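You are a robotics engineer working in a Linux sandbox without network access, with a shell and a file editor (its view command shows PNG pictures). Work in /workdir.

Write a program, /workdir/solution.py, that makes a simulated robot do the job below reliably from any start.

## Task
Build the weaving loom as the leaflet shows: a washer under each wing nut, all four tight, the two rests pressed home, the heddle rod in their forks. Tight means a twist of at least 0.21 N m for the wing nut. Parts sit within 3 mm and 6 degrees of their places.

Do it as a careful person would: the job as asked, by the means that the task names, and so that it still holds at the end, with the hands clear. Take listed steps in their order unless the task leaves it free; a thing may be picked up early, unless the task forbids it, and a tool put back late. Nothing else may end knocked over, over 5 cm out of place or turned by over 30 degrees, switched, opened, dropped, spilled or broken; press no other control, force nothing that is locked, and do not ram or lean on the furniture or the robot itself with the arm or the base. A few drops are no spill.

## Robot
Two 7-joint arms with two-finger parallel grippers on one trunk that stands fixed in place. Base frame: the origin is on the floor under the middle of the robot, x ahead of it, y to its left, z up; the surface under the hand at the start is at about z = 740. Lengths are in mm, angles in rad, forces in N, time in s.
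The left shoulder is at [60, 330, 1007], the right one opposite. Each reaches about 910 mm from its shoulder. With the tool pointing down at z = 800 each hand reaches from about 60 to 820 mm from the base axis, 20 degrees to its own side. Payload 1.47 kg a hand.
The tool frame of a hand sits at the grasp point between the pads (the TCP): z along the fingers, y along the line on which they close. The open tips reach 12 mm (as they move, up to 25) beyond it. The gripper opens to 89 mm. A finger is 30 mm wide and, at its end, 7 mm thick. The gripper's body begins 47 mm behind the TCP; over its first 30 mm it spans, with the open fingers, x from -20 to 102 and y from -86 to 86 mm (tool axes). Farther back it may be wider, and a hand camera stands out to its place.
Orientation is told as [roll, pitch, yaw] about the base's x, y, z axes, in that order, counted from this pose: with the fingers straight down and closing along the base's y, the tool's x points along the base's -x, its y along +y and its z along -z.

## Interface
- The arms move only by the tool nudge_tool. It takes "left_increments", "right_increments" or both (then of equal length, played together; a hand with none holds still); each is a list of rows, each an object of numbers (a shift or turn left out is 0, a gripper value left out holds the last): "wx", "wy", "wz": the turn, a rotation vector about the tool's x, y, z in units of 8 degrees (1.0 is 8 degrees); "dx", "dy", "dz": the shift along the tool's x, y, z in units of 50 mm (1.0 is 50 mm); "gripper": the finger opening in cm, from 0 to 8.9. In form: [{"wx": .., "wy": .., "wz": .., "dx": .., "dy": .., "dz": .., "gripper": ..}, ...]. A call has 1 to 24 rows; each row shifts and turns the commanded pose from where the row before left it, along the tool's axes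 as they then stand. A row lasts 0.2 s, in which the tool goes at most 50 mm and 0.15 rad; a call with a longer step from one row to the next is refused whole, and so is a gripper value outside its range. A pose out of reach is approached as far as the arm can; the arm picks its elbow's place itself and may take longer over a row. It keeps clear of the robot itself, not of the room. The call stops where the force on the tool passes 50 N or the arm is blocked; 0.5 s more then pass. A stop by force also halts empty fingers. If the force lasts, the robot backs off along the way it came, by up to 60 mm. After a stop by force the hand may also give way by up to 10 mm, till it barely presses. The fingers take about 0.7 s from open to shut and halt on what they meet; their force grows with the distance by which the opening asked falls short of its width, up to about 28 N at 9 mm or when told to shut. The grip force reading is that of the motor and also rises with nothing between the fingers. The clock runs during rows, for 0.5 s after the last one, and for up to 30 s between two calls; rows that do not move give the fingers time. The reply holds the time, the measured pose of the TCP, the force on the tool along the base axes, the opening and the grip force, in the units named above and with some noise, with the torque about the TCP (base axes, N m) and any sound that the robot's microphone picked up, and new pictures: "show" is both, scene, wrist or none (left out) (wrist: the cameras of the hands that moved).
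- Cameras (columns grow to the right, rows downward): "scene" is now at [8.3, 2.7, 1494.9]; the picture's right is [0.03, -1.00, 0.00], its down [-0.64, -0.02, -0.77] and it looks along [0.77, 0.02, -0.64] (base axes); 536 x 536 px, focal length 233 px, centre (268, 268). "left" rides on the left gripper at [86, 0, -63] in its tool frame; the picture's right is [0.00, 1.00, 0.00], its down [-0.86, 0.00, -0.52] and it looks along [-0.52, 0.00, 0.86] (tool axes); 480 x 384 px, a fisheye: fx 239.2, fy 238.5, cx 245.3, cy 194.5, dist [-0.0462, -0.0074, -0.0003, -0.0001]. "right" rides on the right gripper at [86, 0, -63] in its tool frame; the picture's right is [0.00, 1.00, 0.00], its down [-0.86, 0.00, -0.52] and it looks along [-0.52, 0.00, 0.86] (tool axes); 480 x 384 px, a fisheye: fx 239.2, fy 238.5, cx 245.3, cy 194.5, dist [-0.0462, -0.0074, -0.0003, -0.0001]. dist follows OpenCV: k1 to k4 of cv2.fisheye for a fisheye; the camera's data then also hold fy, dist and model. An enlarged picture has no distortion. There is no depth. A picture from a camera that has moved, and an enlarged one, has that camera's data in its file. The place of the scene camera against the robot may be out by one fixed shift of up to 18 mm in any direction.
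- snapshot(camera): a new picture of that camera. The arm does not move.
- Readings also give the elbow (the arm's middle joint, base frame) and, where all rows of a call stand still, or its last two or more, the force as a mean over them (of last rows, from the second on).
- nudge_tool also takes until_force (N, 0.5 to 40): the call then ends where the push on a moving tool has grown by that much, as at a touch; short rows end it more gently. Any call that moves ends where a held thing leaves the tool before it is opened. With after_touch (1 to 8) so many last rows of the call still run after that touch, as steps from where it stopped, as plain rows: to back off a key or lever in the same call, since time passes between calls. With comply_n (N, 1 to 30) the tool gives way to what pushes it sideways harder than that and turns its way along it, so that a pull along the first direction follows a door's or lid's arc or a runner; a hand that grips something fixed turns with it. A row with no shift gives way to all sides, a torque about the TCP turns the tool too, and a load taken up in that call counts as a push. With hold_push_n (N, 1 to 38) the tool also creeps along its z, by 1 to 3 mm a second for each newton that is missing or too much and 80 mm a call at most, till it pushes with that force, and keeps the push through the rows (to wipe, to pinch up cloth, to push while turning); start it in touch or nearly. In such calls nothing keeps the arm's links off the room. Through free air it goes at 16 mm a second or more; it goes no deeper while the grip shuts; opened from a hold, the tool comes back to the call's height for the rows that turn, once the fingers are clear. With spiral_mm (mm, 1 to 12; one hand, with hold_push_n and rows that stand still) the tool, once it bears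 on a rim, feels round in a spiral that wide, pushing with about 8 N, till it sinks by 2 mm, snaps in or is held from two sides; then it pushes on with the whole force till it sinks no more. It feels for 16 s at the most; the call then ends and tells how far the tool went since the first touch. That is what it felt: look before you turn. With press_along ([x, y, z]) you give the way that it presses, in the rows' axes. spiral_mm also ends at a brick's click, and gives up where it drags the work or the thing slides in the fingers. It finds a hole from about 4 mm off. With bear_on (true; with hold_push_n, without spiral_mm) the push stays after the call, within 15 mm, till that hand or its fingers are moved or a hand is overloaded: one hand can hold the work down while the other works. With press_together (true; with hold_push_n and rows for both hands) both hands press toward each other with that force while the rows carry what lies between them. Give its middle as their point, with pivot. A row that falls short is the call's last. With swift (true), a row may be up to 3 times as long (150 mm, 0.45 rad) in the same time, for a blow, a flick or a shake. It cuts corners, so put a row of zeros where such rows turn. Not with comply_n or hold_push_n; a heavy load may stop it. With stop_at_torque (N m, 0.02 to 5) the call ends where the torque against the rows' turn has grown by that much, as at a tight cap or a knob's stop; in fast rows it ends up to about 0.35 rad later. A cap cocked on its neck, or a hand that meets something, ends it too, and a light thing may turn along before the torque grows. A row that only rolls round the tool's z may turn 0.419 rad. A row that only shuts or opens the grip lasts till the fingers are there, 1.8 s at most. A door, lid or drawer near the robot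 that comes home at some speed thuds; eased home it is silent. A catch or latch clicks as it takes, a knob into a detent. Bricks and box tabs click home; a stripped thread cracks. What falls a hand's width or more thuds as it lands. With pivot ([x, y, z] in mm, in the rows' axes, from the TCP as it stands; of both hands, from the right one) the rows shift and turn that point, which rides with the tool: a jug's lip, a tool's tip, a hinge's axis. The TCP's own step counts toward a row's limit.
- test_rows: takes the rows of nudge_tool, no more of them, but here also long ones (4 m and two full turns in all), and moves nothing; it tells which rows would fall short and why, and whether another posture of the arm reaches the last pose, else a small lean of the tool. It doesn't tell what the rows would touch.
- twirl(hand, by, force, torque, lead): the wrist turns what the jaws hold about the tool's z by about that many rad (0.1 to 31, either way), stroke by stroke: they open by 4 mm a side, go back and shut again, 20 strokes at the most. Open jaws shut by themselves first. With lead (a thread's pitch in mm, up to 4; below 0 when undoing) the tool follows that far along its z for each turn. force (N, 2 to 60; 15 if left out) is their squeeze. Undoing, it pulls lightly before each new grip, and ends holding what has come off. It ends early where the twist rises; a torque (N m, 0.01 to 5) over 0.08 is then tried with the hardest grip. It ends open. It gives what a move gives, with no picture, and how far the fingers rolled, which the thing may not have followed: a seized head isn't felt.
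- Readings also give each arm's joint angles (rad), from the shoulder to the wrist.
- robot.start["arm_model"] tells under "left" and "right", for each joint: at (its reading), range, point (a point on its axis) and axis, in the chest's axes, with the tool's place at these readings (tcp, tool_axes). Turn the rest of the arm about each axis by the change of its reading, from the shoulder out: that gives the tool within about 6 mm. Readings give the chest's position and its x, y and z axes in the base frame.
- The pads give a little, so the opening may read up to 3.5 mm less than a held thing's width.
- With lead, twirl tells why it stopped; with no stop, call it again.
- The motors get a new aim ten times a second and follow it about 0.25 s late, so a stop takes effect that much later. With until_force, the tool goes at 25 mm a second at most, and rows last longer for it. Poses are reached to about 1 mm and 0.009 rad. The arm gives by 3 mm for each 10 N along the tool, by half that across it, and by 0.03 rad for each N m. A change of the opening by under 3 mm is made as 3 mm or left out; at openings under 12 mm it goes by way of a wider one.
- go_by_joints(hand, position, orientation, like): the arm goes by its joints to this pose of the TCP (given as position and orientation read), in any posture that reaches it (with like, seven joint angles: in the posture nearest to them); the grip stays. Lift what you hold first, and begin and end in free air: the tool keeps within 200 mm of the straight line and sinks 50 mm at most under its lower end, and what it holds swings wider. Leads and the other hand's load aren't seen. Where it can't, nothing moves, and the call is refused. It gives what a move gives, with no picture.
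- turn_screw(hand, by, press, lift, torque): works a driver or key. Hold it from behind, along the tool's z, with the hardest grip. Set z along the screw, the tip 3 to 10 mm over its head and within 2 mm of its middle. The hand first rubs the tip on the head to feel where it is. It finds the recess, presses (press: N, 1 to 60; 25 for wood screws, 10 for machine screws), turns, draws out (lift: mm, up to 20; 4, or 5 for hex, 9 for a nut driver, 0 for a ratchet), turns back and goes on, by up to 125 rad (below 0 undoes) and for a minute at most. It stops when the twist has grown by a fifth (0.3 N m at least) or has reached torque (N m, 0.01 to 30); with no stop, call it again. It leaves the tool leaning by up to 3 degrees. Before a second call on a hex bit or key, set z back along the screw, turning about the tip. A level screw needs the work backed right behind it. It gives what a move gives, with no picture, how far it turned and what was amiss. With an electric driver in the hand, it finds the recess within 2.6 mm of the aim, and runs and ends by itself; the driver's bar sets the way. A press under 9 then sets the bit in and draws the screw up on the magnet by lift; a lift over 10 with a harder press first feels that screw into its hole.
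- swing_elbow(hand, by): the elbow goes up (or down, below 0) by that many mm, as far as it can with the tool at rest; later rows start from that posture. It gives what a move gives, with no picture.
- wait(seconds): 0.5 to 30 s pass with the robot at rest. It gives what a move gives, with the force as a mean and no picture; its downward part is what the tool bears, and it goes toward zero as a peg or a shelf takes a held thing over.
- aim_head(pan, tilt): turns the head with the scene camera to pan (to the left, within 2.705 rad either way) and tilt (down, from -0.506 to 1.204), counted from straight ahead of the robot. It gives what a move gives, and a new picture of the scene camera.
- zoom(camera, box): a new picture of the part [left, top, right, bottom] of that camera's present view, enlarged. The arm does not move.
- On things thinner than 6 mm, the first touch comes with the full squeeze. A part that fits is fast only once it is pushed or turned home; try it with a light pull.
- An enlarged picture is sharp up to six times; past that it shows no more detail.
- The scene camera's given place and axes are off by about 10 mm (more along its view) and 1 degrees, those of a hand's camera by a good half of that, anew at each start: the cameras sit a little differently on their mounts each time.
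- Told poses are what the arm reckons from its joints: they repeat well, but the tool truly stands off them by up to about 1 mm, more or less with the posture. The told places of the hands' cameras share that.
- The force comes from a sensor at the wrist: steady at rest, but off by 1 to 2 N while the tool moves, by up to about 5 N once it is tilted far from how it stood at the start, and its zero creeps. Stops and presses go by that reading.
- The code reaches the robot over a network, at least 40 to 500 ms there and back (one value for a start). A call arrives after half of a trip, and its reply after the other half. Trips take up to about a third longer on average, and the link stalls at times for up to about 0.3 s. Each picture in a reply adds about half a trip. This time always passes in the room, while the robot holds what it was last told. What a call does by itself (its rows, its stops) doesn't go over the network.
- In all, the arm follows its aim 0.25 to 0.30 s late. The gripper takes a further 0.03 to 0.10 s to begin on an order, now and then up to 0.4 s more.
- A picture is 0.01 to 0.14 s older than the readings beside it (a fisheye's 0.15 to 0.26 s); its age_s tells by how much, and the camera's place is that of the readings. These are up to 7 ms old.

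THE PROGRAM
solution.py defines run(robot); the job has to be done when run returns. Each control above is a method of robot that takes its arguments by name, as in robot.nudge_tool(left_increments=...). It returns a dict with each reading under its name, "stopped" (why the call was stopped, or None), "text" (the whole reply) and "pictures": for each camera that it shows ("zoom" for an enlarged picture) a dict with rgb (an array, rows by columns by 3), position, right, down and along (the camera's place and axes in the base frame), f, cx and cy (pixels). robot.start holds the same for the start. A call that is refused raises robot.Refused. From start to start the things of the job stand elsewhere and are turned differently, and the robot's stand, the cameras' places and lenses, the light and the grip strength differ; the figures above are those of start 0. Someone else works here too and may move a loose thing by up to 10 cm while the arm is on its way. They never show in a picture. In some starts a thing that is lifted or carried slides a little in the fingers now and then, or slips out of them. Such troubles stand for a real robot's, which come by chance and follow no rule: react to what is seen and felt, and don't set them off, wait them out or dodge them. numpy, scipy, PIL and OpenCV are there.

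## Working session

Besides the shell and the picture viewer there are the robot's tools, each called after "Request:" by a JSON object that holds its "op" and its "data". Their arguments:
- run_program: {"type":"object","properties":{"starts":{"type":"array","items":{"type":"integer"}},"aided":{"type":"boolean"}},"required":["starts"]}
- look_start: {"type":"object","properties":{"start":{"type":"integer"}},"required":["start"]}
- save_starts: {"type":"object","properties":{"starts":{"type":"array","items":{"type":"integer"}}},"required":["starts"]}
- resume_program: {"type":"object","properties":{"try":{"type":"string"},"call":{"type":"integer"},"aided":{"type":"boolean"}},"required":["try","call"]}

Start 0 reads:
time_s: 0.0
left_position: [439.2, 146.5, 1059.6]
left_orientation: [-0.003, 0.0, 0.002]
left_wrist_force: [0.0, 0.0, 0.0]
left_ft_torque: [0.0, 0.0, 0.0]
left_gripper_width: 88.8
left_grip_force: 0.0
left_joint angles: [0.707, -0.204, -0.23, 1.986, -0.044, 1.353, -2.651]
left_elbow: [60.9, 345.1, 1304.0]
right_position: [483.7, -226.1, 1000.2]
right_orientation: [0.002, 0.0, -0.002]
right_wrist_force: [0.0, 0.0, 0.0]
right_ft_torque: [0.0, 0.0, 0.0]
right_gripper_width: 88.8
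right_grip_force: 0.2
right_joint angles: [1.609, -0.438, -1.192, 2.07, -0.424, 1.271, -2.553]
right_elbow: [113.0, -434.9, 1280.8]
chest position: [-0.1, -0.1, 1007.0]
chest axes: [[1.0, 0.0, 0.0], [0.0, 1.0, 0.0], [0.0, 0.0, 1.0]]
head pan, tilt: [0.026, 0.698]
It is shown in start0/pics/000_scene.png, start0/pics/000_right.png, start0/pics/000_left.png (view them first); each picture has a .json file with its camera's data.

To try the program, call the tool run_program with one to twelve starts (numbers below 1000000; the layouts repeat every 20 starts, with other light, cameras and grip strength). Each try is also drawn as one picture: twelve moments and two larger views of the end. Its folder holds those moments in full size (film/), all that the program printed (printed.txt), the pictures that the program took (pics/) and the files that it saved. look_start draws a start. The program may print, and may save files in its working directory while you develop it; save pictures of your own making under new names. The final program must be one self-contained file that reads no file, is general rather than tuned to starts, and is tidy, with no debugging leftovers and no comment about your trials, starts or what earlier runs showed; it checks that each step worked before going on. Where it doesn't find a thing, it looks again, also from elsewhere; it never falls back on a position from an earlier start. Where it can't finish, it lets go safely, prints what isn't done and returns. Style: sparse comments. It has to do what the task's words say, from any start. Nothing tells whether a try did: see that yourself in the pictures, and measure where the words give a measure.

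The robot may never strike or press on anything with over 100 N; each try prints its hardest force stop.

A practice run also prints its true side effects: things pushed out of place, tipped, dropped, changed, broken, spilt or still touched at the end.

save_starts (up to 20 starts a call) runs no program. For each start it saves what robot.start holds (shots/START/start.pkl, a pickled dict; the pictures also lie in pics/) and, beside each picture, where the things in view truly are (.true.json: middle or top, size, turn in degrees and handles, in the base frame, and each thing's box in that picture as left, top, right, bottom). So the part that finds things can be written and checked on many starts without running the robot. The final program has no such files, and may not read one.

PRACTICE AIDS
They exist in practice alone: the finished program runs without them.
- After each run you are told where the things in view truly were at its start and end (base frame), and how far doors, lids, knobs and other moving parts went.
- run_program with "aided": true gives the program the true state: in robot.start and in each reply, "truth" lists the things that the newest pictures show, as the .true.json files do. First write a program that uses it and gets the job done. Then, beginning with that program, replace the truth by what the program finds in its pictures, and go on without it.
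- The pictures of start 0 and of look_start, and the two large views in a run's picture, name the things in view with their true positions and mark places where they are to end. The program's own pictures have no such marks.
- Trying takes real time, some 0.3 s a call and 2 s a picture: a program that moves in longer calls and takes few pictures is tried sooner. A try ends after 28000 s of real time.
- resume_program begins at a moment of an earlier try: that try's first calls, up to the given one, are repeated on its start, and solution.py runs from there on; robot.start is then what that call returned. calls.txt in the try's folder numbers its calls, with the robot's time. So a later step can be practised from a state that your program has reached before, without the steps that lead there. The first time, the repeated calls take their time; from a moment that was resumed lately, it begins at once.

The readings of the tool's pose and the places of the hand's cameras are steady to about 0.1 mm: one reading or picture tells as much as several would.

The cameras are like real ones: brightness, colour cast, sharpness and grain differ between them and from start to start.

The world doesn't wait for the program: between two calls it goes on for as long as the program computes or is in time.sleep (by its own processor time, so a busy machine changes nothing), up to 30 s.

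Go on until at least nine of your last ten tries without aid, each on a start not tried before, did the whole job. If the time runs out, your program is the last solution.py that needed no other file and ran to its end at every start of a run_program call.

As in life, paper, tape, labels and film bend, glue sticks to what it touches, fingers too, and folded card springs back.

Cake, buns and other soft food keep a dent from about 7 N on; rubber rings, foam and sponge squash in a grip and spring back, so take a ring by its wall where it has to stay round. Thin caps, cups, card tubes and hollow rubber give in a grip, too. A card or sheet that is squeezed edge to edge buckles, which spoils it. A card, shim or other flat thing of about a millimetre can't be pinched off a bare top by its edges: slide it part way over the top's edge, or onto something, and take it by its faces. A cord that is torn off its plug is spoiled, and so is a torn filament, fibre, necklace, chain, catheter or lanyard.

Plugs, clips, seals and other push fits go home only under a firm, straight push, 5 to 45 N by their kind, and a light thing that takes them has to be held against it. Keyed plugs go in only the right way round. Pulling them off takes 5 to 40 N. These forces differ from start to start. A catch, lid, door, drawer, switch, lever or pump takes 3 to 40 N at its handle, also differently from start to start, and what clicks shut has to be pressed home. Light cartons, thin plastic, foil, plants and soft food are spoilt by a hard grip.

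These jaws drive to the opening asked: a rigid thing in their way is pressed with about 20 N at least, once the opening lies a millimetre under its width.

```bash
cd /workdir; ls -laR . | head -50; cat start0/pics/*.json; nproc; free -g; python3 -c "import cv2, scipy, numpy; print(cv2.__version__, scipy.__version__, numpy.__version__)"; pip list 2>/dev/null
```

```text
.:
total 16
drwxr-xr-x  4 agent agent 4096 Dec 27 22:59 .
drwxr-xr-x 22 root  root  4096 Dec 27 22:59 ..
drwxr-xr-x  2 agent agent 4096 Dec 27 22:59 pics
drwxr-xr-x  3 agent agent 4096 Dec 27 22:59 start0

./pics:
total 8
drwxr-xr-x 2 agent agent 4096 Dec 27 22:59 .
drwxr-xr-x 4 agent agent 4096 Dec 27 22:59 ..

./start0:
total 12
drwxr-xr-x 3 agent agent 4096 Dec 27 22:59 .
drwxr-xr-x 4 agent agent 4096 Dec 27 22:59 ..
drwxr-xr-x 2 agent agent 4096 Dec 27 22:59 pics

./start0/pics:
total 996
drwxr-xr-x 2 agent agent   4096 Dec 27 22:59 .
drwxr-xr-x 3 agent agent   4096 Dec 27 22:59 ..
-rw-r--r-- 1 agent agent    273 Jan  1  1970 000_left.json
-rw-r--r-- 1 agent agent 288828 Jan  1  1970 000_left.png
-rw-r--r-- 1 agent agent    273 Jan  1  1970 000_right.json
-rw-r--r-- 1 agent agent 277382 Jan  1  1970 000_right.png
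-rw-r--r-- 1 agent agent    192 Jan  1  1970 000_scene.json
-rw-r--r-- 1 agent agent 426465 Jan  1  1970 000_scene.png
{"position": [353.0, 146.9, 1121.5], "right": [-0.0009, 1.0, -0.003], "down": [0.8562, 0.0024, 0.5168], "along": [0.5168, -0.0021, -0.8562], "f": 239.2, "cx": 245.3, "cy": 194.5, "fy": 238.5, "dist": [-0.0462, -0.0074, -0.0003, -0.0001], "model": "fisheye", "age_s": 0.185}{"position": [397.7, -225.6, 1063.6], "right": [0.0021, 1.0, 0.0015], "down": [0.8561, -0.0025, 0.5168], "along": [0.5168, 0.0002, -0.8561], "f": 239.2, "cx": 245.3, "cy": 194.5, "fy": 238.5, "dist": [-0.0462, -0.0074, -0.0003, -0.0001], "model": "fisheye", "age_s": 0.203}{"position": [8.3, 2.7, 1494.9], "right": [0.0253, -0.9997, 0.0], "down": [-0.6432, -0.0163, -0.7655], "along": [0.7653, 0.0194, -0.6434], "f": 232.7, "cx": 268.0, "cy": 268.0, "age_s": 0.096}2
               total        used        free      shared  buff/cache   available
Mem:               3           0           3           0           0           3
Swap:              0           0           0
4.12.0 1.16.1 2.3.5
```

View /workdir/start0/pics/000_scene.png

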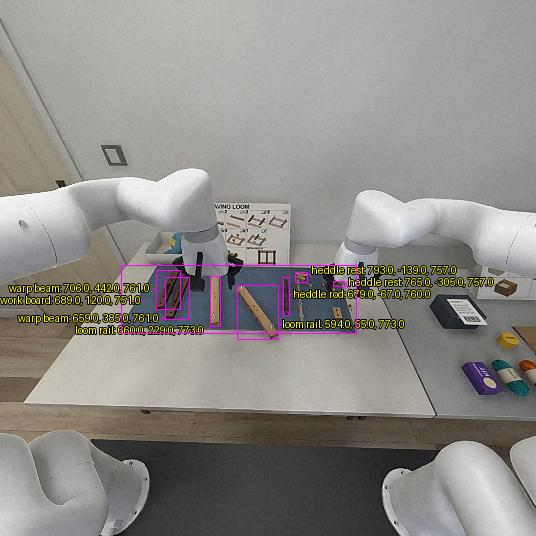

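View /workdir/start0/pics/000_right.png

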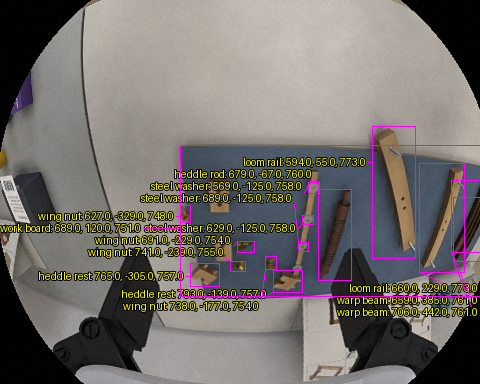

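View /workdir/start0/pics/000_left.png

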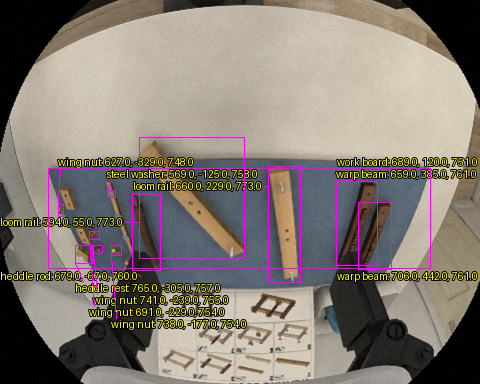

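Request:
{"op": "save_starts", "data": {"starts": [0,1,2,3,4,5,6,7,8,9,10,11,12,13,14,15,16,17,18,19]}}

```text
shots/0: start.pkl, pics/000_scene.true.json, pics/000_right.true.json, pics/000_left.true.json
shots/1: start.pkl, pics/000_scene.true.json, pics/000_right.true.json, pics/000_left.true.json
shots/2: start.pkl, pics/000_scene.true.json, pics/000_right.true.json, pics/000_left.true.json
shots/3: start.pkl, pics/000_scene.true.json, pics/000_right.true.json, pics/000_left.true.json
shots/4: start.pkl, pics/000_scene.true.json, pics/000_right.true.json, pics/000_left.true.json
shots/5: start.pkl, pics/000_scene.true.json, pics/000_right.true.json, pics/000_left.true.json
shots/6: start.pkl, pics/000_scene.true.json, pics/000_right.true.json, pics/000_left.true.json
shots/7: start.pkl, pics/000_scene.true.json, pics/000_right.true.json, pics/000_left.true.json
shots/8: start.pkl, pics/000_scene.true.json, pics/000_right.true.json, pics/000_left.true.json
shots/9: start.pkl, pics/000_scene.true.json, pics/000_right.true.json, pics/000_left.true.json
shots/10: start.pkl, pics/000_scene.true.json, pics/000_right.true.json, pics/000_left.true.json
shots/11: start.pkl, pics/000_scene.true.json, pics/000_right.true.json, pics/000_left.true.json
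shots/12: start.pkl, pics/000_scene.true.json, pics/000_right.true.json, pics/000_left.true.json
shots/13: start.pkl, pics/000_scene.true.json, pics/000_right.true.json, pics/000_left.true.json
shots/14: start.pkl, pics/000_scene.true.json, pics/000_right.true.json, pics/000_left.true.json
shots/15: start.pkl, pics/000_scene.true.json, pics/000_right.true.json, pics/000_left.true.json
shots/16: start.pkl, pics/000_scene.true.json, pics/000_right.true.json, pics/000_left.true.json
shots/17: start.pkl, pics/000_scene.true.json, pics/000_right.true.json, pics/000_left.true.json
shots/18: start.pkl, pics/000_scene.true.json, pics/000_right.true.json, pics/000_left.true.json
shots/19: start.pkl, pics/000_scene.true.json, pics/000_right.true.json, pics/000_left.true.json
```

```bash
cd /workdir; ls -R shots/0; cat shots/0/pics/000_right.true.json; echo; cat shots/0/pics/000_scene.true.json; python3 -c "
import pickle
s=pickle.load(open('shots/0/start.pkl','rb'))
for k,v in s.items():
    if k=='pictures':
        for c,p in v.items(): print(c,{a:(b if a!='rgb' else b.shape) for a,b in p.items()})
    else: print(k,v)
"
```

```text
shots/0:
pics
start.pkl

shots/0/pics:
000_left.json
000_left.png
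000_left.true.json
000_right.json
000_right.png
000_right.true.json
000_scene.json
000_scene.png
000_scene.true.json
{"time_s": 0.0, "things": [{"name": "loom rail", "centre": [660.0, 229.0, 773.0], "size": [280.0, 32.0, 48.0], "yaw": 11.0, "tilt": 0, "foot_top_z": [749.0, 797.0], "box": [419, 163, 464, 272]}, {"name": "warp beam", "centre": [659.0, 385.0, 761.0], "size": [220.0, 30.0, 24.0], "yaw": 0.0, "tilt": 0, "foot_top_z": [749.0, 773.0], "box": [451, 180, 488, 252]}, {"name": "warp beam", "centre": [706.0, 442.0, 761.0], "size": [220.0, 30.0, 24.0], "yaw": -179.0, "tilt": 0, "foot_top_z": [749.0, 773.0], "box": [453, 197, 489, 261]}, {"name": "steel washer", "centre": [569.0, -125.0, 758.0], "size": [18.0, 18.0, 2.0], "yaw": -90.0, "tilt": 0, "foot_top_z": [757.0, 759.0], "box": [308, 182, 319, 193]}, {"name": "steel washer", "centre": [629.0, -125.0, 758.0], "size": [18.0, 18.0, 2.0], "yaw": -90.0, "tilt": 0, "foot_top_z": [757.0, 759.0], "box": [302, 215, 313, 224]}, {"name": "steel washer", "centre": [689.0, -125.0, 758.0], "size": [18.0, 18.0, 2.0], "yaw": -90.0, "tilt": 0, "foot_top_z": [757.0, 759.0], "box": [298, 242, 308, 251]}, {"name": "heddle rod", "centre": [679.0, -67.0, 760.0], "size": [22.0, 214.0, 22.0], "yaw": -90.0, "tilt": 11, "foot_top_z": [747.0, 773.0], "box": [318, 189, 351, 280]}, {"name": "heddle rest", "centre": [765.0, -305.0, 757.0], "size": [40.0, 16.0, 50.0], "yaw": 50.0, "tilt": 90, "foot_top_z": [749.0, 765.0], "box": [190, 263, 219, 286]}, {"name": "heddle rest", "centre": [793.0, -139.0, 757.0], "size": [40.0, 16.0, 50.0], "yaw": -25.0, "tilt": 90, "foot_top_z": [749.0, 765.0], "box": [273, 270, 302, 292]}, {"name": "wing nut", "centre": [741.0, -239.0, 755.0], "size": [32.0, 14.0, 18.0], "yaw": -52.0, "tilt": 98, "foot_top_z": [743.0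, 766.0], "box": [230, 261, 245, 271]}, {"name": "wing nut", "centre": [627.0, -329.0, 748.0], "size": [32.0, 14.0, 18.0], "yaw": -5.0, "tilt": 146, "foot_top_z": [737.0, 759.0], "box": [180, 205, 190, 222]}, {"name": "wing nut", "centre": [691.0, -229.0, 754.0], "size": [32.0, 14.0, 18.0], "yaw": 126.0, "tilt": 116, "foot_top_z": [744.0, 764.0], "box": [237, 241, 254, 252]}, {"name": "wing nut", "centre": [738.0, -177.0, 754.0], "size": [32.0, 14.0, 18.0], "yaw": -174.0, "tilt": 116, "foot_top_z": [744.0, 764.0], "box": [265, 256, 276, 269]}, {"name": "loom rail", "centre": [594.0, 55.0, 773.0], "size": [280.0, 32.0, 48.0], "yaw": 33.0, "tilt": 0, "foot_top_z": [749.0, 797.0], "box": [372, 126, 415, 258]}, {"name": "work board", "centre": [689.0, 120.0, 751.0], "size": [880.0, 360.0, 23.0], "yaw": -90.0, "tilt": 0, "foot_top_z": [740.0, 763.0], "box": [180, 145, 496, 296]}]}
{"time_s": 0.0, "things": [{"name": "loom rail", "centre": [660.0, 229.0, 773.0], "size": [280.0, 32.0, 48.0], "yaw": 11.0, "tilt": 0, "foot_top_z": [749.0, 797.0], "box": [210, 276, 220, 326]}, {"name": "warp beam", "centre": [659.0, 385.0, 761.0], "size": [220.0, 30.0, 24.0], "yaw": 0.0, "tilt": 0, "foot_top_z": [749.0, 773.0], "box": [165, 277, 189, 319]}, {"name": "warp beam", "centre": [706.0, 442.0, 761.0], "size": [220.0, 30.0, 24.0], "yaw": -179.0, "tilt": 0, "foot_top_z": [749.0, 773.0], "box": [156, 270, 180, 309]}, {"name": "steel washer", "centre": [569.0, -125.0, 758.0], "size": [18.0, 18.0, 2.0], "yaw": -90.0, "tilt": 0, "foot_top_z": [757.0, 759.0]}, {"name": "steel washer", "centre": [629.0, -125.0, 758.0], "size": [18.0, 18.0, 2.0], "yaw": -90.0, "tilt": 0, "foot_top_z": [757.0, 759.0]}, {"name": "steel washer", "centre": [689.0, -125.0, 758.0], "size": [18.0, 18.0, 2.0], "yaw": -90.0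, "tilt": 0, "foot_top_z": [757.0, 759.0]}, {"name": "heddle rod", "centre": [679.0, -67.0, 760.0], "size": [22.0, 214.0, 22.0], "yaw": -90.0, "tilt": 11, "foot_top_z": [747.0, 773.0], "box": [283, 277, 289, 315]}, {"name": "heddle rest", "centre": [765.0, -305.0, 757.0], "size": [40.0, 16.0, 50.0], "yaw": 50.0, "tilt": 90, "foot_top_z": [749.0, 765.0], "box": [333, 281, 344, 286]}, {"name": "heddle rest", "centre": [793.0, -139.0, 757.0], "size": [40.0, 16.0, 50.0], "yaw": -25.0, "tilt": 90, "foot_top_z": [749.0, 765.0], "box": [295, 272, 307, 282]}, {"name": "wing nut", "centre": [741.0, -239.0, 755.0], "size": [32.0, 14.0, 18.0], "yaw": -52.0, "tilt": 98, "foot_top_z": [743.0, 766.0]}, {"name": "wing nut", "centre": [627.0, -329.0, 748.0], "size": [32.0, 14.0, 18.0], "yaw": -5.0, "tilt": 146, "foot_top_z": [737.0, 759.0]}, {"name": "wing nut", "centre": [691.0, -229.0, 754.0], "size": [32.0, 14.0, 18.0], "yaw": 126.0, "tilt": 116, "foot_top_z": [744.0, 764.0]}, {"name": "wing nut", "centre": [738.0, -177.0, 754.0], "size": [32.0, 14.0, 18.0], "yaw": -174.0, "tilt": 116, "foot_top_z": [744.0, 764.0]}, {"name": "loom rail", "centre": [594.0, 55.0, 773.0], "size": [280.0, 32.0, 48.0], "yaw": 33.0, "tilt": 0, "foot_top_z": [749.0, 797.0], "box": [237, 285, 278, 339]}, {"name": "work board", "centre": [689.0, 120.0, 751.0], "size": [880.0, 360.0, 23.0], "yaw": -90.0, "tilt": 0, "foot_top_z": [740.0, 763.0], "box": [121, 265, 356, 333]}]}stopped None
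text time_s: 0.0
left_position: [439.2, 146.5, 1059.6]
left_orientation: [-0.003, 0.0, 0.002]
left_wrist_force: [0.0, 0.0, 0.0]
left_ft_torque: [0.0, 0.0, 0.0]
left_gripper_width: 88.8
left_grip_force: 0.0
left_joint angles: [0.707, -0.204, -0.23, 1.986, -0.044, 1.353, -2.651]
left_elbow: [60.9, 345.1, 1304.0]
right_position: [483.7, -226.1, 1000.2]
right_orientation: [0.002, 0.0, -0.002]
right_wrist_force: [0.0, 0.0, 0.0]
right_ft_torque: [0.0, 0.0, 0.0]
right_gripper_width: 88.8
right_grip_force: 0.2
right_joint angles: [1.609, -0.438, -1.192, 2.07, -0.424, 1.271, -2.553]
right_elbow: [113.0, -434.9, 1280.8]
chest position: [-0.1, -0.1, 1007.0]
chest axes: [[1.0, 0.0, 0.0], [0.0, 1.0, 0.0], [0.0, 0.0, 1.0]]
head pan, tilt: [0.026, 0.698]
time_s 0.0
left_position [439.2, 146.5, 1059.6]
left_orientation [-0.003, 0.0, 0.002]
left_wrist_force [0.0, 0.0, 0.0]
left_ft_torque [0.0, 0.0, 0.0]
left_gripper_width 88.8
left_grip_force 0.0
left_joint angles [0.707, -0.204, -0.23, 1.986, -0.044, 1.353, -2.651]
left_elbow [60.9, 345.1, 1304.0]
right_position [483.7, -226.1, 1000.2]
right_orientation [0.002, 0.0, -0.002]
right_wrist_force [0.0, 0.0, 0.0]
right_ft_torque [0.0, 0.0, 0.0]
right_gripper_width 88.8
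right_grip_force 0.2
right_joint angles [1.609, -0.438, -1.192, 2.07, -0.424, 1.271, -2.553]
right_elbow [113.0, -434.9, 1280.8]
chest position [-0.1, -0.1, 1007.0]
chest axes [[1.0, 0.0, 0.0], [0.0, 1.0, 0.0], [0.0, 0.0, 1.0]]
head pan, tilt [0.026, 0.698]
scene {'position': array([   8.3,    2.7, 1494.9]), 'right': array([ 0.0253, -0.9997,  0.    ]), 'down': array([-0.6432, -0.0163, -0.7655]), 'along': array([ 0.7653,  0.0194, -0.6434]), 'f': 232.7, 'cx': 268.0, 'cy': 268.0, 'age_s': 0.096, 'rgb': (536, 536, 3)}
right {'position': array([ 397.7, -225.6, 1063.6]), 'right': array([0.0021, 1.    , 0.0015]), 'down': array([ 0.8561, -0.0025,  0.5168]), 'along': array([ 5.168e-01,  2.000e-04, -8.561e-01]), 'f': 239.2, 'cx': 245.3, 'cy': 194.5, 'fy': 238.5, 'dist': array([-0.0462, -0.0074, -0.0003, -0.0001]), 'model': 'fisheye', 'age_s': 0.203, 'rgb': (384, 480, 3)}
left {'position': array([ 353. ,  146.9, 1121.5]), 'right': array([-9.e-04,  1.e+00, -3.e-03]), 'down': array([0.8562, 0.0024, 0.5168]), 'along': array([ 0.5168, -0.0021, -0.8562]), 'f': 239.2, 'cx': 245.3, 'cy': 194.5, 'fy': 238.5, 'dist': array([-0.0462, -0.0074, -0.0003, -0.0001]), 'model': 'fisheye', 'age_s': 0.185, 'rgb': (384, 480, 3)}
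arm_model {'left': {'at': [0.70616, -0.2042, -0.23038, 1.98653, -0.04433, 1.3528, -2.65028], 'range': [[-3.05433, 3.05433], [-2.02458, 2.05949], [-3.05433, 3.05433], [-0.05236, 3.15905], [-3.05433, 3.05433], [-1.65806, 3.10669], [-3.05433, 3.05433]], 'point': [[60.0, 330.0, 0.0], [60.0, 330.0, 0.0], [14.8, 368.5, 286.9], [60.7, 345.2, 297.3], [372.1, 183.0, 299.3], [372.1, 183.0, 299.3], [439.2, 146.9, 202.4]], 'axis': [[0.0, 0.0, -1.0], [0.6489, 0.7609, 0.0], [0.1543, -0.1316, -0.9792], [0.4616, 0.8859, -0.0463], [-0.8615, 0.4601, 0.2149], [0.4705, 0.8824, -0.0031], [0.0003, 0.0033, 1.0]], 'slides': [False, False, False, False, False, False, False], 'tcp': [439.1, 146.4, 52.6], 'tool_axes': [[-1.0, -0.0014, 0.0003], [-0.0014, 1.0, -0.0033], [-0.0003, -0.0033, -1.0]]}, 'right': {'at': [1.60989, -0.43755, -1.19136, 2.06944, -0.42377, 1.27043, -2.55394], 'range': [[-3.05433, 3.05433], [-2.02458, 2.05949], [-3.05433, 3.05433], [-0.05236, 3.15905], [-3.05433, 3.05433], [-1.65806, 3.10669], [-3.05433, 3.05433]], 'point': [[60.0, -330.0, 0.0], [60.0, -330.0, 0.0], [64.9, -454.1, 265.4], [112.9, -434.5, 273.6], [420.5, -268.5, 240.0], [420.5, -268.5, 240.0], [483.8, -226.3, 143.0]], 'axis': [[0.0, 0.0, 1.0], [-0.9992, -0.0391, 0.0], [0.0166, -0.4234, 0.9058], [-0.403, 0.8262, 0.3936], [0.7957, 0.5288, -0.2953], [-0.5533, 0.833, 0.0008], [0.0, 0.0009, -1.0]], 'slides': [False, False, False, False, False, False, False], 'tcp': [483.8, -226.2, -6.8], 'tool_axes': [[-1.0, 0.0014, 0.0], [0.0014, 1.0, 0.0009], [0.0, 0.0009, -1.0]]}}
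```

Request:
{"op": "look_start", "data": {"start": 1}}

```text
time_s: 0.0
left_position: [426.6, 179.2, 1052.3]
left_orientation: [0.0, 0.0, 0.0]
left_wrist_force: [0.0, 0.0, 0.0]
left_ft_torque: [0.0, 0.0, 0.0]
left_gripper_width: 88.8
left_grip_force: 0.0
left_joint angles: [0.684, -0.29, -0.255, 2.084, -0.073, 1.34, -2.684]
left_elbow: [41.0, 363.0, 1301.9]
right_position: [419.8, -195.6, 1022.8]
right_orientation: [0.0, -0.002, 0.002]
right_wrist_force: [0.0, 0.0, 0.0]
right_ft_torque: [0.0, 0.0, 0.0]
right_gripper_width: 88.8
right_grip_force: 0.1
right_joint angles: [1.405, -0.532, -0.855, 2.185, -0.405, 1.342, -2.421]
right_elbow: [80.1, -454.1, 1276.9]
chest position: [-0.1, -0.0, 1006.9]
chest axes: [[1.0, 0.0004, 0.0], [-0.0004, 1.0, 0.0], [0.0, 0.0, 1.0]]
head pan, tilt: [0.12, 0.82]
pictures: runs/002_start1/pics/000_scene.png, runs/002_start1/pics/000_right.png, runs/002_start1/pics/000_left.png
```

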